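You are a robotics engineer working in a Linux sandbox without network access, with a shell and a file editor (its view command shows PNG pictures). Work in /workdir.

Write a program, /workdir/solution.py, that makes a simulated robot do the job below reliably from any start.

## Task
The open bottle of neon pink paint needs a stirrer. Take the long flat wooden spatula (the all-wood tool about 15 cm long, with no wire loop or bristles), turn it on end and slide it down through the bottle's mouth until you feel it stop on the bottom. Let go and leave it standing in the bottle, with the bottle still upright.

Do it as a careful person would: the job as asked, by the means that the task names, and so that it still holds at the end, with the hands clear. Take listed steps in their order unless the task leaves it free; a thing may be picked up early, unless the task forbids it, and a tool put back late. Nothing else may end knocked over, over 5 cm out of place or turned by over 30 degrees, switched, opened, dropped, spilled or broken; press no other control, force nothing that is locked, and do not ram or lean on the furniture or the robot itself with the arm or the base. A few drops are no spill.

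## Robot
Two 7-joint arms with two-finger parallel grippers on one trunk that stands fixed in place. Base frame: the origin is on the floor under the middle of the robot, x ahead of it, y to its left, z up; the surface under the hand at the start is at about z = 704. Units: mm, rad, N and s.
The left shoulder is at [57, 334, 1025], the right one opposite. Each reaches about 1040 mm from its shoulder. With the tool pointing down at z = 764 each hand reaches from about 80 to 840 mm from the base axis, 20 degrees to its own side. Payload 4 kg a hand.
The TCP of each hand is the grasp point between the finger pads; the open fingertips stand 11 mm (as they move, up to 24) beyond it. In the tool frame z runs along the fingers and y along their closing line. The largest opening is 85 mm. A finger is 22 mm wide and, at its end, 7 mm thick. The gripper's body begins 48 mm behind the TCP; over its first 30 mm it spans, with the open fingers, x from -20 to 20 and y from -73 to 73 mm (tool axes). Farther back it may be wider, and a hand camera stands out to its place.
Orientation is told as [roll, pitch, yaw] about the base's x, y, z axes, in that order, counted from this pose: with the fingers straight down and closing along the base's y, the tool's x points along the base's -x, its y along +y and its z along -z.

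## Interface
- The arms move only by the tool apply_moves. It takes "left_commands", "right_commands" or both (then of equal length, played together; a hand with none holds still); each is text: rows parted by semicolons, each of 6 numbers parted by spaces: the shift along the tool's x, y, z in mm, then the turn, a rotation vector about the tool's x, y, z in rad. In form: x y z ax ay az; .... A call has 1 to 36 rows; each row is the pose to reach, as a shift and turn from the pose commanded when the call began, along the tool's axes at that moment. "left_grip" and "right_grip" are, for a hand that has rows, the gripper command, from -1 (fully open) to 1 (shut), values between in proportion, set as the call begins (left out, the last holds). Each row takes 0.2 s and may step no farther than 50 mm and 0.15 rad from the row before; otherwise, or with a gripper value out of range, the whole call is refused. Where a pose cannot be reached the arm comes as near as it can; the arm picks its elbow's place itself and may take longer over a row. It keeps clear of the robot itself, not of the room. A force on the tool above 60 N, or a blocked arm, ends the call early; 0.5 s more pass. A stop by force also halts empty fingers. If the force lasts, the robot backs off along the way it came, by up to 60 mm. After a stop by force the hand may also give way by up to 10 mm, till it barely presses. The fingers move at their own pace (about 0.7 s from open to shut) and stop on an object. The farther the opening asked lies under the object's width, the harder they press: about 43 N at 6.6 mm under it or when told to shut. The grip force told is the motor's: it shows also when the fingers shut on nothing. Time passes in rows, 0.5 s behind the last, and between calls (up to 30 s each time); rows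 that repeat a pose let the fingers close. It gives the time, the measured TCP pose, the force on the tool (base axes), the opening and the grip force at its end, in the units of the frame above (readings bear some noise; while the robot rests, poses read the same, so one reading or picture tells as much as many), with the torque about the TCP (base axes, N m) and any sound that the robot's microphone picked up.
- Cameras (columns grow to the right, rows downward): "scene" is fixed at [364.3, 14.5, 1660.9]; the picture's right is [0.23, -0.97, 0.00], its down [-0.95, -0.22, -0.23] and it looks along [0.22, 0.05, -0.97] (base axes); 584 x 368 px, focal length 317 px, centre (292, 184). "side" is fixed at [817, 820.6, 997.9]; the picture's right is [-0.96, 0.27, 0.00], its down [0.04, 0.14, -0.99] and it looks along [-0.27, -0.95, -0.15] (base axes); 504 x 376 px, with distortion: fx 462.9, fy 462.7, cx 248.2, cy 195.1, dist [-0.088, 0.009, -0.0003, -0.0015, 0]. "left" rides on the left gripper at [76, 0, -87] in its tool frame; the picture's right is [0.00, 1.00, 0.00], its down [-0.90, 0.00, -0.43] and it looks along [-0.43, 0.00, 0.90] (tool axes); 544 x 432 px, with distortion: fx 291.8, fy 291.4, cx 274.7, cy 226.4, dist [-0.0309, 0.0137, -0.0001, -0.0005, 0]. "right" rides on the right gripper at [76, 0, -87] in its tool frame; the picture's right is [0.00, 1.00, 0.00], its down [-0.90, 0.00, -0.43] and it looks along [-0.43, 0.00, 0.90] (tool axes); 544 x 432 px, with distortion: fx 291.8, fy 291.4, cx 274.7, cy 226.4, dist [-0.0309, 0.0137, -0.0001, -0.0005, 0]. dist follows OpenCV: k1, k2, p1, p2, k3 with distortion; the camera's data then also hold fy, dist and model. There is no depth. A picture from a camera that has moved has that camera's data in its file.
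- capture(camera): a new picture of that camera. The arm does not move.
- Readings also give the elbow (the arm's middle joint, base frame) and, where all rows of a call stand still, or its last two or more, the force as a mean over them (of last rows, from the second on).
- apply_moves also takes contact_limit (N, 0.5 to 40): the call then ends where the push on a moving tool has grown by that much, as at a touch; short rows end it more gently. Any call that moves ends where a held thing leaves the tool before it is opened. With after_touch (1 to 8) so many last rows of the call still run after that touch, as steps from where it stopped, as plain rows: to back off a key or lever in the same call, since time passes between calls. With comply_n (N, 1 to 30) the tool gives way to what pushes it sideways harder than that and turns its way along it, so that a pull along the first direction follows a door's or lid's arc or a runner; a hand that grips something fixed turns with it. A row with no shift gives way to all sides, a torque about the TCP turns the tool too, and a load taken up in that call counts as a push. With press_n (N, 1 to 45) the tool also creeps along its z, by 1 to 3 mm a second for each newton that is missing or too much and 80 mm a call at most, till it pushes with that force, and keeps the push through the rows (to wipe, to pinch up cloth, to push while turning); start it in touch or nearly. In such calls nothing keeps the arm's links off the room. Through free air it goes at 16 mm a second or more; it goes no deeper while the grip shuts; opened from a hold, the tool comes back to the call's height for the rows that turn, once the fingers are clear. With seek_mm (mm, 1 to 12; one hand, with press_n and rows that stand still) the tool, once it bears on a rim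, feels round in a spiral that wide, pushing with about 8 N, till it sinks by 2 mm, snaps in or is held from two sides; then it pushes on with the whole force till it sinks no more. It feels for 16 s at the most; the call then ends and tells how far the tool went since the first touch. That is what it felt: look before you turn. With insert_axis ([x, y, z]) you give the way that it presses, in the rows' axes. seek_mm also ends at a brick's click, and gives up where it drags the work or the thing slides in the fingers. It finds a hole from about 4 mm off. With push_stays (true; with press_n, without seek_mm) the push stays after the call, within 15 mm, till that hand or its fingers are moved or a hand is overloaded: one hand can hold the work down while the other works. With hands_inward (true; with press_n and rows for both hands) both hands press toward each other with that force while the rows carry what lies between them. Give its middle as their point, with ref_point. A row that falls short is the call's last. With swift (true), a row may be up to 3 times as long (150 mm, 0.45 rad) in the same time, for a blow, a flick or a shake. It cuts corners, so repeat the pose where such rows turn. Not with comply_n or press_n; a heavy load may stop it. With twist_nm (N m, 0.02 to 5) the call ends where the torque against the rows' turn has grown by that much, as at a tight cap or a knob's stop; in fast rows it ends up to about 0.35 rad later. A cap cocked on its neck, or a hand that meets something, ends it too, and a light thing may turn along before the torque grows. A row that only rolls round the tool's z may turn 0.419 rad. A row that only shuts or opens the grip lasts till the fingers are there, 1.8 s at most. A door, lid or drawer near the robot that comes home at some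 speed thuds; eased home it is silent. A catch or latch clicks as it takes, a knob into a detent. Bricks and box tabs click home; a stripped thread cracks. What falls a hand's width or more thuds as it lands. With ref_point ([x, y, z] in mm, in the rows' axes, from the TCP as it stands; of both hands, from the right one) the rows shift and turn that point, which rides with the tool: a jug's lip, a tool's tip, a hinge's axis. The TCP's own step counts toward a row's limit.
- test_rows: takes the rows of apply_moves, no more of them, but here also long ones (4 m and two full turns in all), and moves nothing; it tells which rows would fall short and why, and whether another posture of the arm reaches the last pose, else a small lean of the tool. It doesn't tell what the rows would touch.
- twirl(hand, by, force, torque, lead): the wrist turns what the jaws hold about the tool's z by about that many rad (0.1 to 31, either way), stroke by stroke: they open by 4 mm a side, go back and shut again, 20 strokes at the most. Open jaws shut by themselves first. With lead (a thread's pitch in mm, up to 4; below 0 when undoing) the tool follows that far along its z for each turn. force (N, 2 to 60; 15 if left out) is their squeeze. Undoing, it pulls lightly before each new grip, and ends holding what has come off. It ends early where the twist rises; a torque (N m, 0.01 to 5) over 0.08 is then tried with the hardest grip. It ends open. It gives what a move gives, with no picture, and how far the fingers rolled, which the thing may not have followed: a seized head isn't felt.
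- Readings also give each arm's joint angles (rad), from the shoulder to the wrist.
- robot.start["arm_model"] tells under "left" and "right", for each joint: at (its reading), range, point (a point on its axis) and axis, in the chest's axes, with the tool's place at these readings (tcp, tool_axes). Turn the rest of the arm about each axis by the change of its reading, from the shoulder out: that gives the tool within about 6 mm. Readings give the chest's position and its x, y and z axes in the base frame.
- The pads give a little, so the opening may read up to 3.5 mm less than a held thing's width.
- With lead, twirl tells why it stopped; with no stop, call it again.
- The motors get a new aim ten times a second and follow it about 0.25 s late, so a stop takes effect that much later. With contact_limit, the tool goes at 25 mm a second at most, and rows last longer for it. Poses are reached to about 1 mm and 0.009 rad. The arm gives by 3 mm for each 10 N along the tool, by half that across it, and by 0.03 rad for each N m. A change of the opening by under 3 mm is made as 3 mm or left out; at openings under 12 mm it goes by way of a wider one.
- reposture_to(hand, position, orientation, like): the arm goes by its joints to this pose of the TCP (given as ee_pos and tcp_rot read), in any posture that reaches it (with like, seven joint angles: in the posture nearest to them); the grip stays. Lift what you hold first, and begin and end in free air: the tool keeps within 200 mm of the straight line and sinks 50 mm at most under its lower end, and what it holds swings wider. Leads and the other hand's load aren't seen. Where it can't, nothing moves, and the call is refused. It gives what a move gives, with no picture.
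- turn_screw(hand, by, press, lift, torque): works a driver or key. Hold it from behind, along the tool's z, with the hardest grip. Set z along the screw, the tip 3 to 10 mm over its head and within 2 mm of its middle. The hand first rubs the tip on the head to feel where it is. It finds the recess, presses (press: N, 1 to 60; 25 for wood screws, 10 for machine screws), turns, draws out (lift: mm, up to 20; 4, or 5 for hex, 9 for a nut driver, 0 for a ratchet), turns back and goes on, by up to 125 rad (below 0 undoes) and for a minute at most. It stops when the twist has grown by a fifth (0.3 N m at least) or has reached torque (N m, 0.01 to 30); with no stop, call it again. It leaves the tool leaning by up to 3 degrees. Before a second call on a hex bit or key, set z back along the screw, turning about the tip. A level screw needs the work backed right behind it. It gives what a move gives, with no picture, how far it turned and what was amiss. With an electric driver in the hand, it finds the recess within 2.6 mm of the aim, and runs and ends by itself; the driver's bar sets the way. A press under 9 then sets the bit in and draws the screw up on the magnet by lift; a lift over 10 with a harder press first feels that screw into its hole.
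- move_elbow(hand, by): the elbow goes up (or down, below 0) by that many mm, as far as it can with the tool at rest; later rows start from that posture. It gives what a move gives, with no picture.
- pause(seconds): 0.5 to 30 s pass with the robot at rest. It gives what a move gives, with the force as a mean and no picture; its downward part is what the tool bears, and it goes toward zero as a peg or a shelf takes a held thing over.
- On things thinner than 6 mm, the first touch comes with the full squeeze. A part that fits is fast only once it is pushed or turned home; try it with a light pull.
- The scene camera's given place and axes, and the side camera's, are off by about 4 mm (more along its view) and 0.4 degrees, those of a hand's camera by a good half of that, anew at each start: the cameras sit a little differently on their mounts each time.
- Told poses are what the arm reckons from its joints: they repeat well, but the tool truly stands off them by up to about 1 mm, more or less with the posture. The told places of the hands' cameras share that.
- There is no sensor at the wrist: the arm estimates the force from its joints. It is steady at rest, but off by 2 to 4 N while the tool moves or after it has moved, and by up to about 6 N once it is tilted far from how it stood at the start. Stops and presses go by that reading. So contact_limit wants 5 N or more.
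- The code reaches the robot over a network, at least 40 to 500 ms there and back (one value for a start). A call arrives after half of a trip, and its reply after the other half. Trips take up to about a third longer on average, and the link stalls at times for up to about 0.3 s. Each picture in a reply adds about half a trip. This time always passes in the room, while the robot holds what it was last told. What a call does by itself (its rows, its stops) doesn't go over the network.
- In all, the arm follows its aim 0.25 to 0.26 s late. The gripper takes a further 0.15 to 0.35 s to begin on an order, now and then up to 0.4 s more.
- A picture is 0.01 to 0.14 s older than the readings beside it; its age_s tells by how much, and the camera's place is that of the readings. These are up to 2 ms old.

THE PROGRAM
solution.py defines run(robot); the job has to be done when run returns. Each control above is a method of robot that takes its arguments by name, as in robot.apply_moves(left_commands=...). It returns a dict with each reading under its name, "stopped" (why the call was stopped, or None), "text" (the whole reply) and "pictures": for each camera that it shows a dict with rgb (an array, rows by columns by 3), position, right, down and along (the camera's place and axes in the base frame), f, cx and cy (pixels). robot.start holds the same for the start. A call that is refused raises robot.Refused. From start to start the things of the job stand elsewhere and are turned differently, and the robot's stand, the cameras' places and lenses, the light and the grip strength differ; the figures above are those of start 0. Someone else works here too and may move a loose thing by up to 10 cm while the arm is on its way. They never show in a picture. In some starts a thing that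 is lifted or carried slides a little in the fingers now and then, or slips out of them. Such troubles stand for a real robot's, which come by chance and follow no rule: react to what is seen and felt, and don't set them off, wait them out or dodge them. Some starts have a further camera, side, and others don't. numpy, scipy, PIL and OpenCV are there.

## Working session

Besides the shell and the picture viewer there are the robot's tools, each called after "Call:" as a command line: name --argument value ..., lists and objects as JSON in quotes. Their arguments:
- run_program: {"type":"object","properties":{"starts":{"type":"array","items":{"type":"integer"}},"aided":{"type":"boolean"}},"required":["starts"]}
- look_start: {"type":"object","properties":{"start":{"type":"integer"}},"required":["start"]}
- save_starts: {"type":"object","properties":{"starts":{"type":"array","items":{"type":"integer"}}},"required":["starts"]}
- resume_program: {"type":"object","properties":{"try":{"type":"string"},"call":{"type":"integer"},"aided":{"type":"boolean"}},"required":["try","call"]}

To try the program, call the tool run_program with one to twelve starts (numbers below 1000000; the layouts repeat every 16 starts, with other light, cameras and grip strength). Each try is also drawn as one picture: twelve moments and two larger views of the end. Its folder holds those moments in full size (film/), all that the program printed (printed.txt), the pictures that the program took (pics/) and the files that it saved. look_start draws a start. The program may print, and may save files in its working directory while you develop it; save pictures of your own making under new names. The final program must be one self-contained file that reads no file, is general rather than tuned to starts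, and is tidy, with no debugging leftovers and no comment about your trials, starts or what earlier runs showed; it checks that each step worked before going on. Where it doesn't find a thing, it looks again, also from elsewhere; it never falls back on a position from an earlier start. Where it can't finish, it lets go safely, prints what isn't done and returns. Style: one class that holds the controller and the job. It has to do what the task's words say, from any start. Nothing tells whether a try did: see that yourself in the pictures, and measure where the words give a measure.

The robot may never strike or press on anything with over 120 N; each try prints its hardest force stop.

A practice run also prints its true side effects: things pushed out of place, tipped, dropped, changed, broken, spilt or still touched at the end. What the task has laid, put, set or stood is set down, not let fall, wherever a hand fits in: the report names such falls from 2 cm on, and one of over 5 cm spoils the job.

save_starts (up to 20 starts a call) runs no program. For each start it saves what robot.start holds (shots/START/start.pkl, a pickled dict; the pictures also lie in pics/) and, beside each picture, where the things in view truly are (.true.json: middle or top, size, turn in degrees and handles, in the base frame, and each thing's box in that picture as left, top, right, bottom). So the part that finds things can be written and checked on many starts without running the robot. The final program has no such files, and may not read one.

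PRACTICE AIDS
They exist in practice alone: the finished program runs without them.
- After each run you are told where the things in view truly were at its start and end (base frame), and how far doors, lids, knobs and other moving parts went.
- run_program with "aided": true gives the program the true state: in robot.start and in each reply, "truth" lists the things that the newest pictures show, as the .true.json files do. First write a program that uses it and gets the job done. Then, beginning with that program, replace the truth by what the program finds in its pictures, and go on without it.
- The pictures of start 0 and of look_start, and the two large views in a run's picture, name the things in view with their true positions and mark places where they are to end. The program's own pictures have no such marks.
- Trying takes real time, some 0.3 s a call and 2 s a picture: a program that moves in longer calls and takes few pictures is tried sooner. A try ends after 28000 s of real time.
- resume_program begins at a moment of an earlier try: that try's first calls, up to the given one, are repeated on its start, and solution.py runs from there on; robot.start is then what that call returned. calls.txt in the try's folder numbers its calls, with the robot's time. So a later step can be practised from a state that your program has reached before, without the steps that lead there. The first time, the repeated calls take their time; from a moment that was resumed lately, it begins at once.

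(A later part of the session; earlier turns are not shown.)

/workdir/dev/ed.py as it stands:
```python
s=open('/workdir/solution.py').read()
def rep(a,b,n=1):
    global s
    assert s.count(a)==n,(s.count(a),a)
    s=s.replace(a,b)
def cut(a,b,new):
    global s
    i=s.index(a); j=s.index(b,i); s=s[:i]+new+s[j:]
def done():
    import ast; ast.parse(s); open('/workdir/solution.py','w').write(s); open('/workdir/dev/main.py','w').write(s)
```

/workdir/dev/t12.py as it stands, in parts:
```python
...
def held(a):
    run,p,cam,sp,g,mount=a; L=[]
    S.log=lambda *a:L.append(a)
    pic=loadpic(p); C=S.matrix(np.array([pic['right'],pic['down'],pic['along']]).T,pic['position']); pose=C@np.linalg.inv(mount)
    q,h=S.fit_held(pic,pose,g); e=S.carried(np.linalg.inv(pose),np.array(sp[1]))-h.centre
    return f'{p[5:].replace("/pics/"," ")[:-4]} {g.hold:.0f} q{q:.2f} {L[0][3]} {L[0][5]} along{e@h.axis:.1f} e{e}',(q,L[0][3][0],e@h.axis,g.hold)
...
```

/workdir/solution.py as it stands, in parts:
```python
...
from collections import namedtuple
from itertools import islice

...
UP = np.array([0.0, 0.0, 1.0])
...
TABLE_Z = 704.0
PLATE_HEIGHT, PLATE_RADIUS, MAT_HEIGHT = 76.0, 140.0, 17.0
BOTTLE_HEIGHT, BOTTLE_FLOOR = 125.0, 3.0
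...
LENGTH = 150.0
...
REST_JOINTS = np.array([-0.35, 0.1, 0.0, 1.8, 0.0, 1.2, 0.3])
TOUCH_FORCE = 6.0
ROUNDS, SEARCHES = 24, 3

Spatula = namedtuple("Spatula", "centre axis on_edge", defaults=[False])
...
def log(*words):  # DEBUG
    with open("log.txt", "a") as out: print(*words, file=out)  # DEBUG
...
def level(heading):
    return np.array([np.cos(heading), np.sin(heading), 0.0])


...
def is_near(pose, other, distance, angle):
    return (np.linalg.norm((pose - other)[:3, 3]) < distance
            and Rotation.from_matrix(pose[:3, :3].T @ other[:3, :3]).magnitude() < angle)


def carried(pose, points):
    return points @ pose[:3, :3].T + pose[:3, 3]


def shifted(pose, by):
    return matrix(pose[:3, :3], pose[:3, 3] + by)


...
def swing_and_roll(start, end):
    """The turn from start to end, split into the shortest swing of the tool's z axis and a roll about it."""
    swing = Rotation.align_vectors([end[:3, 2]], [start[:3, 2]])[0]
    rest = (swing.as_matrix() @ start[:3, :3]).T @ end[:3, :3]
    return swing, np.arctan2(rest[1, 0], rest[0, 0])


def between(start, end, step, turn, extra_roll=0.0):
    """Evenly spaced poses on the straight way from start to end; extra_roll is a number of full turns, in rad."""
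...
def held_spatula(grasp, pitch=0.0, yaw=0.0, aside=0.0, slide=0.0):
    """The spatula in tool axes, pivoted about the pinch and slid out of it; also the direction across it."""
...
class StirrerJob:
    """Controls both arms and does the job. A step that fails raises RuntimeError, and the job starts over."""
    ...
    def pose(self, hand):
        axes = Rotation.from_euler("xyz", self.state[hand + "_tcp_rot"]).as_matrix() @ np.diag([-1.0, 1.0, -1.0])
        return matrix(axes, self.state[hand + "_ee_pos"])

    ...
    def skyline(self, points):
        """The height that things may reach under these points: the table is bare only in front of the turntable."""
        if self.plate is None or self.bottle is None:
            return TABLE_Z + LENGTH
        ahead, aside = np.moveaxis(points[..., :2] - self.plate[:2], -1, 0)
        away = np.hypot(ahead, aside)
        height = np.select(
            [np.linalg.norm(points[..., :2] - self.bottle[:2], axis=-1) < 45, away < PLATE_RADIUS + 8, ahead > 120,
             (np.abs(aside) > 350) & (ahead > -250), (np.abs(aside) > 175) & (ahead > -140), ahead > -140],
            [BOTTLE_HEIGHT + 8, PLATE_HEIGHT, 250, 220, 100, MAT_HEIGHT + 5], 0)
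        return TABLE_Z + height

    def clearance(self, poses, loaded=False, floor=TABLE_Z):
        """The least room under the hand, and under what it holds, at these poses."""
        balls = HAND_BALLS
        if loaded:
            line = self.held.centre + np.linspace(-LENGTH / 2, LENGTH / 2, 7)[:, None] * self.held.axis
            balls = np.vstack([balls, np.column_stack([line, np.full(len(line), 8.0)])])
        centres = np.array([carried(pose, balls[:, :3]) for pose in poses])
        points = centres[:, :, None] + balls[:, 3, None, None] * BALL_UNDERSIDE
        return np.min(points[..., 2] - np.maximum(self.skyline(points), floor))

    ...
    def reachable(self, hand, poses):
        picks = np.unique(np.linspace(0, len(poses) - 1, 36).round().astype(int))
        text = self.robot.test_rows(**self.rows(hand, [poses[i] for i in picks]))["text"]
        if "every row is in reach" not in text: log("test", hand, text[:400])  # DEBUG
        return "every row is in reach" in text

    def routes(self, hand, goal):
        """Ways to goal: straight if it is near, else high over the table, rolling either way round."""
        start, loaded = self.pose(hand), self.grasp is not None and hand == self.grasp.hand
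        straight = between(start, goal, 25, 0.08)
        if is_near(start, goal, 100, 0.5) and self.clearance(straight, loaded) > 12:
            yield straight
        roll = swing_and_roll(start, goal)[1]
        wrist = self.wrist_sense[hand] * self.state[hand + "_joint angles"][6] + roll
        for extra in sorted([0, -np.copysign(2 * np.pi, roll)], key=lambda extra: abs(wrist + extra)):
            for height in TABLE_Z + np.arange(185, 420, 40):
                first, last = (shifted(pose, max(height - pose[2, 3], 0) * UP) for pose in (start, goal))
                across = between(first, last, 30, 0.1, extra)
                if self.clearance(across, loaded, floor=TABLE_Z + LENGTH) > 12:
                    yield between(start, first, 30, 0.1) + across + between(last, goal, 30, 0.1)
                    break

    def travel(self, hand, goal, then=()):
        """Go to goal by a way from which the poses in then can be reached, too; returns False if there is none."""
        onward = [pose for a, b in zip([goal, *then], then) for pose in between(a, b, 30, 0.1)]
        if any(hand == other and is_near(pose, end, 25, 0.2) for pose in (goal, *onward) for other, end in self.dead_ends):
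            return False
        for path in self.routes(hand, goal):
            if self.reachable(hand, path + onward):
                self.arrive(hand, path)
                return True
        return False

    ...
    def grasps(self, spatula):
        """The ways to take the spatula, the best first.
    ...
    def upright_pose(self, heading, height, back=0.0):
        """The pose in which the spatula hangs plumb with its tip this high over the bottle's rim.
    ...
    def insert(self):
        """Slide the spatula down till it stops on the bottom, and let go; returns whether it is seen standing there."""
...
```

```bash
cd /workdir; cp solution.py dev/sol_v3.py; python - <<'E'
import sys; sys.path.insert(0,'/workdir/dev')
from ed import *
rep('from itertools import islice','from itertools import islice, product')
rep('''TOUCH_FORCE = 6.0
''','''LIFTS = sorted(product(range(0, 330, 30), repeat=2), key=sum)  # at the two ends of a route, the lowest first
TOUCH_FORCE = 6.0
''')
cut('''        away = np.hypot(ahead, aside)
''','''        return TABLE_Z + height
''','''        zones = [(np.linalg.norm(points[..., :2] - self.bottle[:2], axis=-1) < 45, BOTTLE_HEIGHT + 8),
                 (np.hypot(ahead, aside) < PLATE_RADIUS + 8, PLATE_HEIGHT),
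                 (ahead > 120, 250),
                 ((np.abs(aside) > 350) & (ahead > -250), 220),
                 ((np.abs(aside) > 175) & (ahead > -140) | (aside < -270) & (ahead > -210), 100),
                 (ahead > -140, MAT_HEIGHT + 5)]
''')
rep('''        return TABLE_Z + height
''','''        return TABLE_Z + np.select(*zip(*zones), 0)
''')
rep('np.full(len(line), 8.0)','np.full(len(line), 20.0)')
cut('''        """Ways to goal: straight''','''    def travel(''','''        """Ways to goal: straight if it is near, else over the things, rolling either way round. A load is kept low."""
        start, loaded = self.pose(hand), self.grasp is not None and hand == self.grasp.hand
        straight = between(start, goal, 25, 0.08)
        if is_near(start, goal, 100, 0.5) and self.clearance(straight, loaded) > 12:
            yield straight
        floor = TABLE_Z + (20 if loaded else LENGTH)
        roll = swing_and_roll(start, goal)[1]
        wrist = self.wrist_sense[hand] * self.state[hand + "_joint angles"][6] + roll
        for extra in sorted([0, -np.copysign(2 * np.pi, roll)], key=lambda extra: abs(wrist + extra)):
            for up, down in LIFTS:
                first, last = shifted(start, up * UP), shifted(goal, down * UP)
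                if self.clearance([first, last], loaded, floor) > 12:
                    across = between(first, last, 30, 0.1, extra)
                    if self.clearance(across, loaded, floor) > 12:
                        yield between(start, first, 30, 0.1) + across + between(last, goal, 30, 0.1)
                        break

''')
rep('''            if self.reachable(hand, path + onward):
''','''            if self.reachable(hand, path + onward):
                log("route", hand, len(path), "z", path[0][2, 3].round(), max(p[2, 3] for p in path).round(), "loaded" * (self.grasp is not None))  # DEBUG
''')
done()
E
python - <<'E'
import sys,pickle,time,numpy as np
sys.path.insert(0,'/workdir'); import os; os.chdir('/tmp')
import solution as S
class R: pass
r=R(); r.start=pickle.load(open('/workdir/shots/6/start.pkl','rb'))
j=S.StirrerJob(r); j.plate=np.array([870,97,780.]); j.bottle=np.array([653,-11,704.])
sp=S.Spatula(np.array([509,20,709.]),S.level(-np.pi/2))
g=[g for g in j.grasps(sp) if g.hold==12][0]; print(g[:6])
j.grasp=g; j.held=S.held_spatula(g)[0]
j.pose=lambda hand:S.shifted(g.pose,30*S.UP)
for h in np.radians([205,230,95,70]):
    goal=j.upright_pose(h,25,50); t=time.time()
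    for p in j.routes(g.hand,goal):
        c=np.array([S.carried(q,j.held.centre) for q in p]); print(len(p),c[::3,2].round(),round(time.time()-t,2))
E
```

```text
('left', True, 12.0, np.float64(0.8726646259971648), np.float64(0.0), False)
57 [767. 857. 917. 918. 917. 917. 916. 916. 917. 919. 922. 925. 929. 933.
 937. 941. 946. 951. 957.] 0.04
22 [767. 792. 817. 842. 869. 900. 934. 929.] 0.04
64 [767. 857. 917. 918. 918. 917. 917. 918. 919. 922. 927. 932. 938. 944.
 950. 956. 962. 968. 973. 979. 986. 929.] 0.05
20 [767. 792. 818. 847. 879. 917. 959.] 0.05
39 [ 767.  834.  853.  871.  888.  903.  918.  933.  949.  966.  985. 1005.
  989.] 0.02
34 [767. 791. 814. 834. 854. 873. 892. 912. 933. 956. 980. 929.] 0.02
36 [ 767.  835.  856.  875.  893.  910.  926.  944.  962.  982. 1003.  989.] 0.02
37 [767. 786. 803. 819. 834. 848. 863. 877. 892. 909. 926. 945. 929.] 0.02
```

Call:
run_program --starts '[32,34,35,37,38,39,40,41,43,47]' --aided true

```text
start 32: the program ran to its end; ended at 78 s after 36 calls; force stops 0; side effects: none; picture: runs/018_start32/film.png
truly, at the start (base frame, mm): wooden modelling spatula middle [854.0, 115.0, 783.0], turned -129.0 degrees; pink paint top [465.0, 72.0, 708.0], turned -159.0 degrees; dry clay scrap middle [760.0, 391.0, 777.0], turned 135.0 degrees; dry clay scrap middle [760.0, 373.0, 773.0], turned -155.0 degrees; dry clay scrap middle [766.0, 399.0, 769.0], turned 132.0 degrees; dry clay scrap middle [783.0, 401.0, 777.0], turned 108.0 degrees; dry clay scrap middle [763.0, 386.0, 762.0], turned 163.0 degrees; dry clay scrap middle [777.0, 403.0, 762.0], turned 109.0 degrees; dry clay scrap middle [786.0, 383.0, 774.0], turned -61.0 degrees; dry clay scrap middle [768.0, 365.0, 762.0], turned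 -148.0 degrees; dry clay scrap middle [775.0, 355.0, 772.0], turned -115.0 degrees; dry clay scrap middle [789.0, 409.0, 768.0], turned 86.0 degrees; flat wooden stick middle [801.0, 379.0, 788.0], turned 22.0 degrees; neon pink paint cap middle [450.0, -230.0, 715.0], turned -90.0 degrees; dry clay scrap middle [800.0, 408.0, 776.0], turned 31.0 degrees; dry clay scrap middle [789.0, 352.0, 778.0], turned -14.0 degrees
truly, at the end (base frame, mm): wooden modelling spatula middle [470.0, 67.0, 783.0], turned -38.0 degrees; pink paint top [465.0, 72.0, 708.0], turned -159.0 degrees; crimson paint cap middle [690.0, -443.0, 894.0], turned -90.0 degrees; crimson paint bottle middle [690.0, -443.0, 821.0], turned -90.0 degrees; neon pink paint cap middle [450.0, -230.0, 715.0], turned -90.0 degrees; neon yellow paint cap middle [722.0, -367.0, 854.0], turned -90.0 degrees; fixative spray button middle [762.0, -444.0, 902.0], slid to -0.0 (shut 0.0, open 3.0); blue paint tube middle [690.0, -306.0, 813.0], turned -98.0 degrees; brown jar lid middle [634.0, -643.0, 772.0], turned -90.0 degrees; neon yellow paint bottle middle [722.0, -367.0, 800.0], turned -90.0 degrees; blue tube's cap middle [690.0, -306.0, 752.0], turned -98.0 degrees; fixative spray middle [762.0, -444.0, 814.0], turned -98.0 degrees; brown slip jar middle [634.0, -643.0, 740.0], turned -90.0 degrees
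truly, parts that move: fixative spray button slides from 0 (shut) to 3 (open) mm: -0 at the start, -0 to -0 on the way, -0 at the end; turntable plate turns from 0 (shut) to 360 (open) degrees: -0 at the start, -0 to 1.9 on the way, 1.6 at the end; mist bottle button slides from 0 (shut) to 6 (open) mm: -0 at the start, -0 to -0 on the way, -0 at the end
The spatula stands in the bottle.

start 34: the program ran to its end; ended at 72 s after 39 calls; force stops 0; side effects: none; picture: runs/018_start34/film.png
truly, at the start (base frame, mm): wooden modelling spatula middle [757.0, 109.0, 783.0], turned 171.0 degrees; pink paint top [482.0, -114.0, 708.0], turned 99.0 degrees; blue paint tube middle [640.0, -356.0, 813.0], turned -98.0 degrees; neon yellow paint cap middle [672.0, -417.0, 854.0], turned -90.0 degrees; white tissue ball middle [645.0, -292.0, 770.0], turned -90.0 degrees; dark purple paint cap middle [735.0, -330.0, 845.0], turned -90.0 degrees; glue cap middle [748.0, -268.0, 825.0], turned -90.0 degrees; black pastel box middle [698.0, -263.0, 770.0], turned -78.0 degrees; lime pencil middle [715.0, -210.0, 803.0], turned 0.0 degrees; blue tube's cap middle [640.0, -356.0, 752.0], turned -98.0 degrees; crimson paint cap middle [640.0, -493.0, 894.0], turned -90.0 degrees; neon yellow paint bottle middle [672.0, -417.0, 800.0], turned -90.0 degrees; dark purple paint bottle middle [735.0, -330.0, 794.0], turned -90.0 degrees; neon pink paint bottle middle [482.0, -114.0, 766.0], turned 99.0 degrees; small glue bottle middle [748.0, -268.0, 782.0], turned -90.0 degrees; purple paint caddy middle [714.0, -361.0, 768.0], turned -90.0 degrees
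truly, at the end (base frame, mm): wooden modelling spatula middle [478.0, -121.0, 783.0], turned -124.0 degrees; pink paint top [482.0, -114.0, 708.0], turned 100.0 degrees; crimson paint cap middle [640.0, -493.0, 894.0], turned -90.0 degrees; neon yellow paint cap middle [672.0, -417.0, 854.0], turned -90.0 degrees; crimson paint bottle middle [640.0, -493.0, 821.0], turned -90.0 degrees; neon pink paint cap middle [400.0, -280.0, 715.0], turned -90.0 degrees; blue paint tube middle [640.0, -356.0, 813.0], turned -98.0 degrees; fixative spray button middle [712.0, -494.0, 902.0], slid to -0.0 (shut 0.0, open 3.0); neon yellow paint bottle middle [672.0, -417.0, 800.0], turned -90.0 degrees; blue tube's cap middle [640.0, -356.0, 752.0], turned -98.0 degrees; white tissue ball middle [645.0, -292.0, 770.0], turned -90.0 degrees; fixative spray middle [712.0, -494.0, 814.0], turned -98.0 degrees; dark purple paint cap middle [735.0, -330.0, 845.0], turned -90.0 degrees; brown jar lid middle [584.0, -693.0, 772.0], turned -90.0 degrees; dry clay scrap middle [710.0, 341.0, 777.0], turned 135.0 degrees; neon pink paint bottle middle [482.0, -114.0, 766.0], turned 100.0 degrees
truly, parts that move: fixative spray button slides from 0 (shut) to 3 (open) mm: -0 at the start, -0 to -0 on the way, -0 at the end; turntable plate turns from 0 (shut) to 360 (open) degrees: -0 at the start, -0.3 to -0 on the way, -0.3 at the end
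The spatula stands in the bottle.

start 35: the program ran to its end; ended at 188 s after 108 calls; force stops 0; side effects: none; picture: runs/018_start35/film.png
truly, at the start (base frame, mm): wooden modelling spatula middle [819.0, 263.0, 783.0], turned 42.0 degrees; pink paint top [478.0, 46.0, 708.0], turned 9.0 degrees; neon pink paint bottle middle [478.0, 46.0, 766.0], turned 9.0 degrees; white tissue ball middle [645.0, -192.0, 770.0], turned -90.0 degrees; lime pencil middle [715.0, -110.0, 803.0], turned 0.0 degrees; blue paint tube middle [640.0, -256.0, 813.0], turned -98.0 degrees; black pastel box middle [698.0, -163.0, 770.0], turned -78.0 degrees; glue cap middle [748.0, -168.0, 825.0], turned -90.0 degrees; dark purple paint cap middle [735.0, -230.0, 845.0], turned -90.0 degrees; neon pink paint cap middle [400.0, -180.0, 715.0], turned -90.0 degrees; blue tube's cap middle [640.0, -256.0, 752.0], turned -98.0 degrees; small glue bottle middle [748.0, -168.0, 782.0], turned -90.0 degrees; neon yellow paint cap middle [672.0, -317.0, 854.0], turned -90.0 degrees; dark purple paint bottle middle [735.0, -230.0, 794.0], turned -90.0 degrees; round yellow sponge middle [740.0, -28.0, 728.0]; neon yellow paint bottle middle [672.0, -317.0, 800.0], turned -90.0 degrees
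truly, at the end (base frame, mm): wooden modelling spatula middle [482.0, 37.0, 783.0], turned -65.0 degrees; pink paint top [478.0, 46.0, 708.0], turned 9.0 degrees; crimson paint cap middle [640.0, -393.0, 894.0], turned -90.0 degrees; crimson paint bottle middle [640.0, -393.0, 821.0], turned -90.0 degrees; neon yellow paint cap middle [672.0, -317.0, 854.0], turned -90.0 degrees; fixative spray button middle [712.0, -394.0, 902.0], slid to -0.0 (shut 0.0, open 3.0); brown jar lid middle [584.0, -593.0, 772.0], turned -90.0 degrees; blue paint tube middle [640.0, -256.0, 813.0], turned -98.0 degrees; brown slip jar middle [584.0, -593.0, 740.0], turned -90.0 degrees; neon yellow paint bottle middle [672.0, -317.0, 800.0], turned -90.0 degrees; fixative spray middle [712.0, -394.0, 814.0], turned -98.0 degrees; neon pink paint cap middle [400.0, -180.0, 715.0], turned -90.0 degrees; dry clay scrap middle [710.0, 441.0, 777.0], turned 135.0 degrees; dry clay scrap middle [710.0, 424.0, 773.0], turned -155.0 degrees; blue tube's cap middle [640.0, -256.0, 752.0], turned -98.0 degrees; dry clay scrap middle [716.0, 449.0, 769.0], turned 132.0 degrees
truly, parts that move: fixative spray button slides from 0 (shut) to 3 (open) mm: -0 at the start, -0 to -0 on the way, -0 at the end; turntable plate turns from 0 (shut) to 360 (open) degrees: -0 at the start, -0 to 0.1 on the way, 0.1 at the end
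The spatula is no longer where it was.
Trouble: the spatula is not in the fingers
Trouble: the spatula is not in the fingers
Trouble: the spatula is not in the fingers
The spatula stands in the bottle.

start 37: the program ran to its end; ended at 139 s after 77 calls; force stops 0; side effects: none; picture: runs/018_start37/film.png
truly, at the start (base frame, mm): wooden modelling spatula middle [715.0, 154.0, 783.0], turned -69.0 degrees; pink paint top [604.0, -92.0, 708.0], turned -115.0 degrees; blue paint tube middle [640.0, -306.0, 813.0], turned -98.0 degrees; white tissue ball middle [645.0, -242.0, 770.0], turned -90.0 degrees; neon yellow paint cap middle [672.0, -367.0, 854.0], turned -90.0 degrees; neon pink paint bottle middle [604.0, -92.0, 766.0], turned -115.0 degrees; dark purple paint cap middle [735.0, -280.0, 845.0], turned -90.0 degrees; neon pink paint cap middle [400.0, -230.0, 715.0], turned -90.0 degrees; crimson paint cap middle [640.0, -443.0, 894.0], turned -90.0 degrees; blue tube's cap middle [640.0, -306.0, 752.0], turned -98.0 degrees; lime pencil middle [715.0, -160.0, 803.0], turned 0.0 degrees; black pastel box middle [698.0, -213.0, 770.0], turned -78.0 degrees; glue cap middle [748.0, -218.0, 825.0], turned -90.0 degrees; neon yellow paint bottle middle [672.0, -367.0, 800.0], turned -90.0 degrees; dark purple paint bottle middle [735.0, -280.0, 794.0], turned -90.0 degrees; crimson paint bottle middle [640.0, -443.0, 821.0], turned -90.0 degrees
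truly, at the end (base frame, mm): wooden modelling spatula middle [608.0, -99.0, 782.0], turned -54.0 degrees; pink paint top [604.0, -92.0, 708.0], turned -115.0 degrees; crimson paint cap middle [640.0, -443.0, 894.0], turned -90.0 degrees; crimson paint bottle middle [640.0, -443.0, 821.0], turned -90.0 degrees; neon yellow paint cap middle [672.0, -367.0, 854.0], turned -90.0 degrees; fixative spray button middle [712.0, -444.0, 902.0], slid to -0.0 (shut 0.0, open 3.0); blue paint tube middle [640.0, -306.0, 813.0], turned -98.0 degrees; neon pink paint cap middle [400.0, -230.0, 715.0], turned -90.0 degrees; neon yellow paint bottle middle [672.0, -367.0, 800.0], turned -90.0 degrees; brown jar lid middle [584.0, -643.0, 772.0], turned -90.0 degrees; fixative spray middle [712.0, -444.0, 814.0], turned -98.0 degrees; blue tube's cap middle [640.0, -306.0, 752.0], turned -98.0 degrees; brown slip jar middle [584.0, -643.0, 740.0], turned -90.0 degrees; dry clay scrap middle [710.0, 391.0, 777.0], turned 135.0 degrees; white tissue ball middle [645.0, -242.0, 770.0], turned -90.0 degrees; dry clay scrap middle [710.0, 374.0, 773.0], turned -155.0 degrees
truly, parts that move: fixative spray button slides from 0 (shut) to 3 (open) mm: -0 at the start, -0 to -0 on the way, -0 at the end; turntable plate turns from 0 (shut) to 360 (open) degrees: -0 at the start, -0 to 0.1 on the way, 0.1 at the end
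Trouble: the spatula is not in the fingers
The spatula stands in the bottle.

start 38: the program ran to its end; ended at 197 s after 108 calls; force stops 0; side effects: none; picture: runs/018_start38/film.png
truly, at the start (base frame, mm): wooden modelling spatula middle [936.0, 87.0, 783.0], turned 32.0 degrees; pink paint top [653.0, -11.0, 708.0], turned 174.0 degrees; neon pink paint cap middle [500.0, -280.0, 715.0], turned -90.0 degrees; neon pink paint bottle middle [653.0, -11.0, 766.0], turned 174.0 degrees; blue paint tube middle [740.0, -356.0, 813.0], turned -98.0 degrees; white tissue ball middle [745.0, -292.0, 770.0], turned -90.0 degrees; neon yellow paint cap middle [772.0, -417.0, 854.0], turned -90.0 degrees; lime pencil middle [815.0, -210.0, 803.0], turned 0.0 degrees; black pastel box middle [798.0, -263.0, 770.0], turned -78.0 degrees; dark purple paint cap middle [835.0, -330.0, 845.0], turned -90.0 degrees; dry clay scrap middle [810.0, 323.0, 773.0], turned -155.0 degrees; blue tube's cap middle [740.0, -356.0, 752.0], turned -98.0 degrees; crimson paint cap middle [740.0, -493.0, 894.0], turned -90.0 degrees; dry clay scrap middle [810.0, 341.0, 777.0], turned 135.0 degrees; glue cap middle [848.0, -268.0, 825.0], turned -90.0 degrees; dry clay scrap middle [825.0, 305.0, 772.0], turned -115.0 degrees
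truly, at the end (base frame, mm): wooden modelling spatula middle [648.0, -13.0, 782.0], turned -176.0 degrees; pink paint top [653.0, -11.0, 708.0], turned 174.0 degrees; neon pink paint cap middle [500.0, -280.0, 715.0], turned -90.0 degrees; crimson paint cap middle [740.0, -493.0, 894.0], turned -90.0 degrees; crimson paint bottle middle [740.0, -493.0, 821.0], turned -90.0 degrees; neon yellow paint cap middle [772.0, -417.0, 854.0], turned -90.0 degrees; blue paint tube middle [740.0, -356.0, 813.0], turned -98.0 degrees
truly, parts that move: turntable plate turns from 0 (shut) to 360 (open) degrees: -0 at the start, -0 to 1.9 on the way, 1.9 at the end; mist bottle button slides from 0 (shut) to 6 (open) mm: -0 at the start, -0 to -0 on the way, -0 at the end
Trouble: the spatula is not in the fingers
Trouble: the spatula is not in the fingers
The spatula stands in the bottle.

start 39: the program ran to its end; ended at 127 s after 61 calls; force stops 0; side effects: none; picture: runs/018_start39/film.png
truly, at the start (base frame, mm): wooden modelling spatula middle [777.0, 207.0, 783.0], turned 2.0 degrees; pink paint top [536.0, 23.0, 708.0], turned -43.0 degrees; neon pink paint cap middle [450.0, -230.0, 715.0], turned -90.0 degrees; dry clay scrap middle [760.0, 373.0, 773.0], turned -155.0 degrees; dry clay scrap middle [760.0, 391.0, 777.0], turned 135.0 degrees; neon pink paint bottle middle [536.0, 23.0, 766.0], turned -43.0 degrees; blue paint tube middle [690.0, -306.0, 813.0], turned -98.0 degrees; white tissue ball middle [695.0, -242.0, 770.0], turned -90.0 degrees; dry clay scrap middle [775.0, 355.0, 772.0], turned -115.0 degrees; dry clay scrap middle [763.0, 386.0, 762.0], turned 163.0 degrees; dry clay scrap middle [768.0, 365.0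, 762.0], turned -148.0 degrees; dry clay scrap middle [766.0, 399.0, 769.0], turned 132.0 degrees; dry clay scrap middle [789.0, 352.0, 778.0], turned -14.0 degrees; dry clay scrap middle [783.0, 401.0, 777.0], turned 108.0 degrees; dry clay scrap middle [786.0, 383.0, 774.0], turned -61.0 degrees; lime pencil middle [765.0, -160.0, 803.0], turned 0.0 degrees
truly, at the end (base frame, mm): wooden modelling spatula middle [535.0, 29.0, 782.0], turned 93.0 degrees; pink paint top [536.0, 23.0, 708.0], turned -43.0 degrees; crimson paint cap middle [690.0, -443.0, 894.0], turned -90.0 degrees; neon pink paint cap middle [450.0, -230.0, 715.0], turned -90.0 degrees; crimson paint bottle middle [690.0, -443.0, 821.0], turned -90.0 degrees; neon yellow paint cap middle [722.0, -367.0, 854.0], turned -90.0 degrees; blue paint tube middle [690.0, -306.0, 813.0], turned -98.0 degrees; fixative spray button middle [762.0, -444.0, 902.0], slid to -0.0 (shut 0.0, open 3.0); brown jar lid middle [634.0, -643.0, 772.0], turned -90.0 degrees; neon yellow paint bottle middle [722.0, -367.0, 800.0], turned -90.0 degrees; blue tube's cap middle [690.0, -306.0, 752.0], turned -98.0 degrees; fixative spray middle [762.0, -444.0, 814.0], turned -98.0 degrees; brown slip jar middle [634.0, -643.0, 740.0], turned -90.0 degrees
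truly, parts that move: fixative spray button slides from 0 (shut) to 3 (open) mm: -0 at the start, -0 to -0 on the way, -0 at the end; turntable plate turns from 0 (shut) to 360 (open) degrees: -0 at the start, -0.2 to -0 on the way, -0.2 at the end
The spatula stands in the bottle.

start 40: the program ran to its end; ended at 110 s after 56 calls; force stops 0; side effects: none; picture: runs/018_start40/film.png
truly, at the start (base frame, mm): wooden modelling spatula middle [744.0, 88.0, 783.0], turned -48.0 degrees; pink paint top [535.0, -138.0, 708.0], turned 159.0 degrees; blue paint tube middle [690.0, -356.0, 813.0], turned -98.0 degrees; neon pink paint bottle middle [535.0, -138.0, 766.0], turned 159.0 degrees; white tissue ball middle [695.0, -292.0, 770.0], turned -90.0 degrees; neon yellow paint cap middle [722.0, -417.0, 854.0], turned -90.0 degrees; neon pink paint cap middle [450.0, -280.0, 715.0], turned -90.0 degrees; crimson paint cap middle [690.0, -493.0, 894.0], turned -90.0 degrees; blue tube's cap middle [690.0, -356.0, 752.0], turned -98.0 degrees; dark purple paint cap middle [785.0, -330.0, 845.0], turned -90.0 degrees; black pastel box middle [748.0, -263.0, 770.0], turned -78.0 degrees; neon yellow paint bottle middle [722.0, -417.0, 800.0], turned -90.0 degrees; lime pencil middle [765.0, -210.0, 803.0], turned 0.0 degrees; glue cap middle [798.0, -268.0, 825.0], turned -90.0 degrees; crimson paint bottle middle [690.0, -493.0, 821.0], turned -90.0 degrees; dark purple paint bottle middle [785.0, -330.0, 794.0], turned -90.0 degrees
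truly, at the end (base frame, mm): wooden modelling spatula middle [533.0, -132.0, 782.0], turned 94.0 degrees; pink paint top [535.0, -138.0, 708.0], turned 159.0 degrees; crimson paint cap middle [690.0, -493.0, 894.0], turned -90.0 degrees; neon pink paint cap middle [450.0, -280.0, 715.0], turned -90.0 degrees; crimson paint bottle middle [690.0, -493.0, 821.0], turned -90.0 degrees; neon yellow paint cap middle [722.0, -417.0, 854.0], turned -90.0 degrees; blue paint tube middle [690.0, -356.0, 813.0], turned -98.0 degrees; fixative spray button middle [762.0, -494.0, 902.0], slid to -0.0 (shut 0.0, open 3.0); neon yellow paint bottle middle [722.0, -417.0, 800.0], turned -90.0 degrees; blue tube's cap middle [690.0, -356.0, 752.0], turned -98.0 degrees; neon pink paint bottle middle [535.0, -138.0, 766.0], turned 159.0 degrees; white tissue ball middle [695.0, -292.0, 770.0], turned -90.0 degrees; brown jar lid middle [634.0, -693.0, 772.0], turned -90.0 degrees; fixative spray middle [762.0, -494.0, 814.0], turned -98.0 degrees
truly, parts that move: fixative spray button slides from 0 (shut) to 3 (open) mm: -0 at the start, -0 to -0 on the way, -0 at the end; turntable plate turns from 0 (shut) to 360 (open) degrees: -0 at the start, -0 to 0.2 on the way, 0.2 at the end
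The spatula stands in the bottle.

start 41: the program ran to its end; ended at 125 s after 65 calls; force stops 0; side effects: none; picture: runs/018_start41/film.png
truly, at the start (base frame, mm): wooden modelling spatula middle [815.0, 122.0, 783.0], turned 22.0 degrees; pink paint top [419.0, 41.0, 708.0], turned -67.0 degrees; blue paint tube middle [640.0, -306.0, 813.0], turned -98.0 degrees; white tissue ball middle [645.0, -242.0, 770.0], turned -90.0 degrees; lime pencil middle [715.0, -160.0, 803.0], turned 0.0 degrees; dry clay scrap middle [710.0, 391.0, 777.0], turned 135.0 degrees; dry clay scrap middle [710.0, 373.0, 773.0], turned -155.0 degrees; dark purple paint cap middle [735.0, -280.0, 845.0], turned -90.0 degrees; neon yellow paint cap middle [672.0, -367.0, 854.0], turned -90.0 degrees; black pastel box middle [698.0, -213.0, 770.0], turned -78.0 degrees; glue cap middle [748.0, -218.0, 825.0], turned -90.0 degrees; dry clay scrap middle [725.0, 355.0, 772.0], turned -115.0 degrees; dry clay scrap middle [716.0, 399.0, 769.0], turned 132.0 degrees; dry clay scrap middle [713.0, 386.0, 762.0], turned 163.0 degrees; dry clay scrap middle [718.0, 365.0, 762.0], turned -148.0 degrees; dry clay scrap middle [739.0, 352.0, 778.0], turned -14.0 degrees
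truly, at the end (base frame, mm): wooden modelling spatula middle [418.0, 34.0, 782.0], turned -104.0 degrees; pink paint top [419.0, 41.0, 708.0], turned -67.0 degrees; crimson paint cap middle [640.0, -443.0, 894.0], turned -90.0 degrees; crimson paint bottle middle [640.0, -443.0, 821.0], turned -90.0 degrees; neon yellow paint cap middle [672.0, -367.0, 854.0], turned -90.0 degrees; fixative spray button middle [712.0, -444.0, 902.0], slid to -0.0 (shut 0.0, open 3.0); blue paint tube middle [640.0, -306.0, 813.0], turned -98.0 degrees; neon pink paint cap middle [400.0, -230.0, 715.0], turned -90.0 degrees; neon yellow paint bottle middle [672.0, -367.0, 800.0], turned -90.0 degrees; brown jar lid middle [584.0, -643.0, 772.0], turned -90.0 degrees; fixative spray middle [712.0, -444.0, 814.0], turned -98.0 degrees; blue tube's cap middle [640.0, -306.0, 752.0], turned -98.0 degrees; brown slip jar middle [584.0, -643.0, 740.0], turned -90.0 degrees; dry clay scrap middle [710.0, 391.0, 777.0], turned 135.0 degrees; white tissue ball middle [645.0, -242.0, 770.0], turned -90.0 degrees; dry clay scrap middle [710.0, 373.0, 773.0], turned -155.0 degrees
truly, parts that move: fixative spray button slides from 0 (shut) to 3 (open) mm: -0 at the start, -0 to -0 on the way, -0 at the end; turntable plate turns from 0 (shut) to 360 (open) degrees: -0 at the start, -0 to 0.1 on the way, -0 at the end
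Trouble: it found no way there; nothing moved
The spatula stands in the bottle.

start 43: the program ran to its end; ended at 115 s after 59 calls; force stops 0; side effects: none; picture: runs/018_start43/film.png
truly, at the start (base frame, mm): wooden modelling spatula middle [798.0, 215.0, 783.0], turned -54.0 degrees; pink paint top [375.0, -73.0, 708.0], turned -66.0 degrees; blue paint tube middle [640.0, -306.0, 813.0], turned -98.0 degrees; dry clay scrap middle [710.0, 391.0, 777.0], turned 135.0 degrees; dry clay scrap middle [710.0, 373.0, 773.0], turned -155.0 degrees; white tissue ball middle [645.0, -242.0, 770.0], turned -90.0 degrees; dry clay scrap middle [725.0, 355.0, 772.0], turned -115.0 degrees; dry clay scrap middle [716.0, 399.0, 769.0], turned 132.0 degrees; dry clay scrap middle [713.0, 386.0, 762.0], turned 163.0 degrees; dry clay scrap middle [718.0, 365.0, 762.0], turned -148.0 degrees; neon yellow paint cap middle [672.0, -367.0, 854.0], turned -90.0 degrees; dry clay scrap middle [733.0, 401.0, 777.0], turned 108.0 degrees; dry clay scrap middle [739.0, 352.0, 778.0], turned -14.0 degrees; dry clay scrap middle [736.0, 383.0, 774.0], turned -61.0 degrees; dark purple paint cap middle [735.0, -280.0, 845.0], turned -90.0 degrees; flat wooden stick middle [751.0, 379.0, 788.0], turned 22.0 degrees
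truly, at the end (base frame, mm): wooden modelling spatula middle [368.0, -70.0, 782.0], turned 154.0 degrees; pink paint top [375.0, -73.0, 708.0], turned -66.0 degrees; crimson paint cap middle [640.0, -443.0, 894.0], turned -90.0 degrees; crimson paint bottle middle [640.0, -443.0, 821.0], turned -90.0 degrees; neon yellow paint cap middle [672.0, -367.0, 854.0], turned -90.0 degrees; fixative spray button middle [712.0, -444.0, 902.0], slid to -0.0 (shut 0.0, open 3.0); blue paint tube middle [640.0, -306.0, 813.0], turned -98.0 degrees; neon pink paint cap middle [400.0, -230.0, 715.0], turned -90.0 degrees; neon yellow paint bottle middle [672.0, -367.0, 800.0], turned -90.0 degrees; brown jar lid middle [584.0, -643.0, 772.0], turned -90.0 degrees; fixative spray middle [712.0, -444.0, 814.0], turned -98.0 degrees; blue tube's cap middle [640.0, -306.0, 752.0], turned -98.0 degrees; brown slip jar middle [584.0, -643.0, 740.0], turned -90.0 degrees; dry clay scrap middle [710.0, 391.0, 777.0], turned 135.0 degrees; white tissue ball middle [645.0, -242.0, 770.0], turned -90.0 degrees; dry clay scrap middle [710.0, 373.0, 773.0], turned -155.0 degrees
truly, parts that move: fixative spray button slides from 0 (shut) to 3 (open) mm: -0 at the start, -0 to -0 on the way, -0 at the end; palette lid turns from 0 (shut) to 178 (open) degrees: -0 at the start, -0 to -0 on the way, -0 at the end; turntable plate turns from 0 (shut) to 360 (open) degrees: -0 at the start, -1.9 to -0 on the way, -1.9 at the end
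Trouble: the left arm did not get where it was sent (out of reach)
The spatula stands in the bottle.

start 47: the program ran to its end; ended at 70 s after 39 calls; force stops 0; side effects: none; picture: runs/018_start47/film.png
truly, at the start (base frame, mm): wooden modelling spatula middle [806.0, 211.0, 783.0], turned -170.0 degrees; pink paint top [435.0, 100.0, 708.0], turned 63.0 degrees; blue paint tube middle [690.0, -256.0, 813.0], turned -98.0 degrees; white tissue ball middle [695.0, -192.0, 770.0], turned -90.0 degrees; neon pink paint cap middle [450.0, -180.0, 715.0], turned -90.0 degrees; neon yellow paint cap middle [722.0, -317.0, 854.0], turned -90.0 degrees; dark purple paint cap middle [785.0, -230.0, 845.0], turned -90.0 degrees; lime pencil middle [765.0, -110.0, 803.0], turned 0.0 degrees; dry clay scrap middle [760.0, 423.0, 773.0], turned -155.0 degrees; dry clay scrap middle [760.0, 441.0, 777.0], turned 135.0 degrees; glue cap middle [798.0, -168.0, 825.0], turned -90.0 degrees; crimson paint cap middle [690.0, -393.0, 894.0], turned -90.0 degrees; black pastel box middle [748.0, -163.0, 770.0], turned -78.0 degrees; dry clay scrap middle [775.0, 405.0, 772.0], turned -115.0 degrees; dry clay scrap middle [763.0, 436.0, 762.0], turned 163.0 degrees; dry clay scrap middle [766.0, 449.0, 769.0], turned 132.0 degrees
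truly, at the end (base frame, mm): wooden modelling spatula middle [430.0, 95.0, 783.0], turned -149.0 degrees; pink paint top [435.0, 100.0, 708.0], turned 63.0 degrees; crimson paint cap middle [690.0, -393.0, 894.0], turned -90.0 degrees; crimson paint bottle middle [690.0, -393.0, 821.0], turned -90.0 degrees; brown jar lid middle [634.0, -593.0, 772.0], turned -90.0 degrees; neon yellow paint cap middle [722.0, -317.0, 854.0], turned -90.0 degrees; fixative spray button middle [762.0, -394.0, 902.0], slid to -0.0 (shut 0.0, open 3.0); neon pink paint cap middle [450.0, -180.0, 715.0], turned -90.0 degrees; brown slip jar middle [634.0, -593.0, 740.0], turned -90.0 degrees; blue paint tube middle [690.0, -256.0, 813.0], turned -98.0 degrees; neon yellow paint bottle middle [722.0, -317.0, 800.0], turned -90.0 degrees; neon pink paint bottle middle [435.0, 100.0, 766.0], turned 63.0 degrees; white eraser middle [445.0, -728.0, 710.0], turned 5.0 degrees; fixative spray middle [762.0, -394.0, 814.0], turned -98.0 degrees; purple pastel block middle [505.0, -730.0, 713.0], turned -10.0 degrees
truly, parts that move: fixative spray button slides from 0 (shut) to 3 (open) mm: -0 at the start, -0 to -0 on the way, -0 at the end; turntable plate turns from 0 (shut) to 360 (open) degrees: -0 at the start, -0.4 to -0 on the way, -0.3 at the end
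The spatula stands in the bottle.
```

```bash
cd /workdir; grep -B7 -A4 "TROUBLE" runs/018_start41/log.txt | grep -vE "^(stick|lying)" | cut -c1-230; echo; grep -B8 -A6 "TROUBLE" runs/018_start43/log.txt | grep -vE "^(stick|lying)"| cut -c1-230; grep -c REPOSTURE runs/01[78]*/log.txt | grep -v ":0"; python dev/show.py runs/018_start35 runs/018_start38 runs/018_start37 | sed -E 's/\| -> centre[^|]*//g; s/\| route[^|]*//g; s/stopped in row [0-9]+ \([a-z ]+\): the held[^|]*/LEFT /g' | fold -w 250
```

```text
   t 47.8 left corner [519.8 162.  705.1] F [-3.4, 2.7, 1.1] open 13.1 29.4 q [-0.8  1.3 -0.9  2.   2.6 -0.  -0.9] stopped in row 16 (left hand): the force on the tool changed by as much as was asked; the commanded pose now l 
   t 49.9 left corner [520.  163.  705.1] F [-2.8, 1.7, 0.9] open 36.1 0.0 q [-0.8  1.3 -0.9  2.   2.6 -0.  -0.9]  
   t 50.9 left corner [519.8 162.9 716.5] F [-2.0, 3.9, -2.1] open 36.1 0.1 q [-0.8  1.3 -0.9  2.   2.6 -0.1 -0.9]  
   t 52.6 left corner [496.3 228.2 774.6] F [-3.9, 1.6, 0.7] open 36.1 0.0 q [-0.9  1.1 -0.8  2.1  2.6 -0.3 -0.9]  
route left 20 z 828.0 1024.0 
   t 57.8 left corner [ 369.1  433.1 1001.3] F [1.9, 0.3, -0.6] open 36.1 0.1 q [ 0.4  0.1  0.8  1.8  3.1 -1.2 -2.7]  
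REPOSTURE left
TROUBLE it found no way there; nothing moved
route right 25 z 1024.0 1024.0 
   t 63.5 right corner [577.1   2.3 781.3] F [0.3, 0.6, -0.5] open 85.1 0.0 q [-0.1  1.2 -0.7  1.2 -0.2  1.   1.8]  
hover ('right', True, 12.0) [45.  0.] 
   t 65.7 right corner [577.8   1.8 781.3] F [1.4, 1.0, -1.4] open 36.8 0.0 q [-0.1  1.2 -0.7  1.2 -0.2  1.   1.8]  

   t 40.9 left corner [445.  162.5 765. ] F [-0.3, -1.1, 1.2] open 13.3 20.9 q [ 0.4  1.   0.8  2.3 -1.7  1.5  3.1]  
look scene [('wooden mo', [455.0, 132.0, 767.0], -73.0, 0), ('neon pink', [375.0, -73.0, 766.0], -66.0, 0)]
bottle [(0.85, array([371.8, -70. , 704. ]))]
   t 42.7 left corner [445.1 162.5 716.4] F [0.7, 0.0, 1.3] open 13.3 21.2 q [ 0.5  1.3  1.   2.3 -1.9  1.9  3.1]  
   t 46.7 left corner [445.2 162.3 704.6] F [1.1, -1.5, 0.9] open 13.3 20.4 q [ 0.5  1.4  1.   2.3 -1.9  1.9  3.1] stopped in row 17 (left hand): the force on the tool changed by as much as was asked; the commanded pose now l 
   t 48.9 left corner [444.3 162.7 704.5] F [1.7, -1.5, 0.9] open 36.4 0.2 q [ 0.5  1.4  1.   2.3 -1.9  1.9  3.1]  
   t 50.0 left corner [444.9 162.3 717. ] F [1.1, -0.5, -0.5] open 36.4 0.1 q [ 0.5  1.3  1.   2.3 -1.9  1.9  3.1]  
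   t 51.2 left corner [436.8 188.1 740.7] F [0.4, -1.2, -0.1] open 36.4 0.1 q [ 0.5  1.4  1.2  2.3 -1.8  2.   3.1]  
TROUBLE the left arm did not get where it was sent (out of reach)
route left 20 z 794.0 1024.0 
   t 55.9 left corner [368.1 436.6 999.2] F [-0.2, -0.8, -0.8] open 36.4 0.0 q [ 0.7  0.9  2.   1.9 -0.8  1.7  1.4]  
REPOSTURE left
   t 62.1 [-0.3  0.1  0.1  1.8 -0.   1.2  0.3] None [379.6, 435.5, 1023.9]
look scene [('wooden mo', [454.0, 132.0, 707.0], -72.0, 0)]
bottle [(0.84, array([369.8, -69.4, 704. ]))]
runs/017_start20/log.txt:1
runs/018_start35/log.txt:1
runs/018_start41/log.txt:2
runs/018_start43/log.txt:1
== runs/018_start35Traceback (most recent call last):
  File "/workdir/dev/show.py", line 10, in <module>
    if not m[6].strip(): continue
           ~^^^
TypeError: 'NoneType' object is not subscriptable
```

```bash
cd /workdir; sed -i 's/if not m\[6\].strip(): continue/if not m or not m[6].strip(): continue/' dev/show.py; python dev/show.py runs/018_start35 runs/018_start38 runs/018_start37 | sed -E 's/\| -> centre[^|]*//g; s/\| route[^|]*//g; s/stopped in row [0-9]+ \([a-z ]+\): the held[^|]*/LEFT /g' | fold -w 250
```

```text
== runs/018_start35
route left 34 z 1029.0 1029.0 | REPOSTURE left | S:S819,263,783/42/0 | hover ('left', True, 12.0) [50. 0.] | L:S819,263,783/42/0 | hover ('left', False, 45.0) [50. 0.] | L:S819,263,783/42/0 | L:S745,200,783/42/0 | L:S745,200,783/42/0 | L:S745,200,783
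/42/0 | L:S745,200,783/42/0 | hover ('left', False, 45.0) [50. 0.] | L:S745,200,783/42/0 | L:S745,200,783/42/0 | t53.9 STOP z778.9 touch | L:S744,201,813/41/0 | hold45.7 | held 0.647 [1. 0.8] [-1.8 0.9] | lay ([460., 240., 709.]), ([ 0.6, 0.8, -0. ])
, on_edge=False) | t68.3 STOP z823.3  LEFT | TROUBLE the spatula is not in the fingers | S:S466,248,707/-139/0 | hover ('left', True, 12.0) [50. 0.] | L:S466,248,707/-139/0 | L:S466,248,707/-139/0 | t92.1 STOP z703.3 touch | L:S466,249,738/-140/0 | h
old12.5 | held 0.888 [1.8 0.3] [-1.3 -0.2] | test:l joint 6, 7 at its end  | t98.7 STOP z797.6  LEFT | TROUBLE the spatula is not in the fingers | S:S470,219,707/-144/180 | hover ('left', True, 12.0) [50. 0.] | L:S470,219,707/-144/180 | L:S470,219,70
7/-144/180 | t121.1 STOP z703.2 touch | L:S469,220,737/-145/180 | hold12.7 | held 0.884 [0.4 1.1] [-1.2 -0.2] | test:l joint 6, 7 at its end  | t128.0 STOP z799.2  LEFT | TROUBLE the spatula is not in the fingers | S:S452,213,707/-137/180 | hover ('l
eft', True, 12.0) [50. 0.] | L:S452,213,707/-137/180 | L:S452,213,707/-137/180 | t150.5 STOP z703.3 touch | L:S452,213,737/-138/180 | hold12.3 | held 0.892 [0.5 1. ] [-1.4 -0. ] | test:l joint 6, 7 at its end  | L:S479,98,930/-165/90 | hold12.6 | hel
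d 0.829 [1.2 0.7] [-1.5 0.1] | L:S478,41,916/-97/91 | hold13.1 | held 0.821 [0.7 0.8] [-1.1 -0.4] | L:S478,38,840/-153/90 | hold13.2 | inside 0.015 | mouth 0.343 | t175.6 STOP z845.1 touch | t177.2 STOP z845.1 touch | tip [479.4 40. 707.6] | L:S480,4
1,783/-84/91 | hold12.8 | L:S482,37,783/-65/94 | mouth 0.316 
== runs/018_start38
route left 34 z 996.0 1024.0 | S:S936,87,783/32/0 | hover ('right', True, 12.0) [50. 0.] | R:S936,87,783/32/0 | hover ('right', False, 45.0) [50. 0.] | R:S936,87,783/32/0 | R:S936,87,783/32/0 | t35.5 STOP z780.1 touch | R:S934,91,813/32/0 | hold45.0 
| held 0.721 [-0.5 0.6] [-4.7 0.4] | lay ([515., 28., 709.]), ([-0., -1., -0.]), on_edge=False) | S:S516,29,764/89/1 | t50.3 STOP z705.1 touch | hover ('left', True, 12.0) [50. 0.] | L:S515,29,707/89/0 | L:S515,29,707/89/0 | t75.1 STOP z703.6 touch |
 L:S513,28,738/92/0 | hold10.2 | held 0.869 [-2.7 -2.7] [4.5 1.7] | test:l joint 7 at its end (1  | t81.8 STOP z816.  LEFT | TROUBLE the spatula is not in the fingers | S:S497,11,707/91/180 | hover ('right', True, 12.0) [50. 0.] | R:S497,11,707/91/18
0 | hover ('left', True, 12.0) [50. 0.] | L:S497,11,707/91/180 | L:S497,11,707/91/180 | t117.8 STOP z703.4 touch | t122.2 STOP z734.1  LEFT | TROUBLE the spatula is not in the fingers | S:S496,13,707/94/180 | hover ('right', True, 12.0) [50. 0.] | R:
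S496,13,707/94/180 | hover ('left', True, 12.0) [50. 0.] | L:S496,13,707/94/180 | L:S496,13,707/94/180 | t158.3 STOP z703.3 touch | L:S494,13,737/97/180 | hold10.6 | held 0.853 [-3.6 -3.1] [4.4 1.2] | test:l joint 7 at its end (1  | L:S613,-25,929/16
9/86 | hold10.1 | held 0.709 [-3.3 -2.8] [4.1 0.1] | L:S648,-7,914/164/87 | hold10.3 | held 0.694 [-3.3 -2.7] [ 4. -0.] | L:S656,-8,837/172/86 | hold10.4 | inside 0.015 | mouth 0.309 | t183.1 STOP z847.3 touch | t184.8 STOP z847.4 touch | tip [653.1 
-14.9 709.5] | L:S655,-12,783/169/87 | hold10.6 | L:S648,-13,782/-176/81 | mouth 0.38 
== runs/018_start37
route left 34 z 1029.0 1029.0 | S:S715,154,783/-69/0 | hover ('left', False, 45.0) [50. 0.] | L:S715,154,783/-69/0 | L:S715,154,783/-69/0 | t31.2 STOP z779.4 touch | L:S717,155,812/-70/3 | hold43.8 | held 0.646 [1. 0.7] [-3.1 0.4] | lay ([465., 78., 
709.]), ([-0., 1., -0.]), on_edge=False) | S:S465,76,764/-91/3 | t45.0 STOP z704.7 touch | hover ('right', True, 12.0) [50. 0.] | R:S465,76,707/-91/0 | R:S465,76,707/-91/0 | t71.4 STOP z703.6 touch | R:S464,76,738/-91/0 | hold11.8 | held 0.872 [ 0.2 
-0.3] [-0.3 0.4] | test:r joint 6, 7 at its end  | t78.1 STOP z799.6  LEFT | TROUBLE the spatula is not in the fingers | S:S453,56,707/-125/180 | hover ('left', True, 12.0) [50. 0.] | L:S453,56,707/-125/180 | L:S453,56,707/-125/180 | t101.4 STOP z703
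.8 touch | L:S452,56,737/-126/180 | hold12.1 | held 0.876 [-0.6 1. ] [-1.6 -0.1] | test:l joint 7 at its end (1  | L:S610,-42,926/75/88 | hold9.2 | held 0.801 [ 0.9 -0.3] [-0.6 1.8] | L:S605,-95,914/105/90 | hold9.0 | held 0.782 [ 0.9 -0.2] [-1.4 1.4
] | L:S604,-100,838/32/90 | hold9.6 | inside 0.015 | mouth 0.312 | t127.0 STOP z848.2 touch | t128.7 STOP z848.1 touch | tip [603.2 -94.5 708.8] | L:S605,-95,783/-53/91 | hold9.8 | L:S608,-99,782/-54/95 | mouth 0.3 
```

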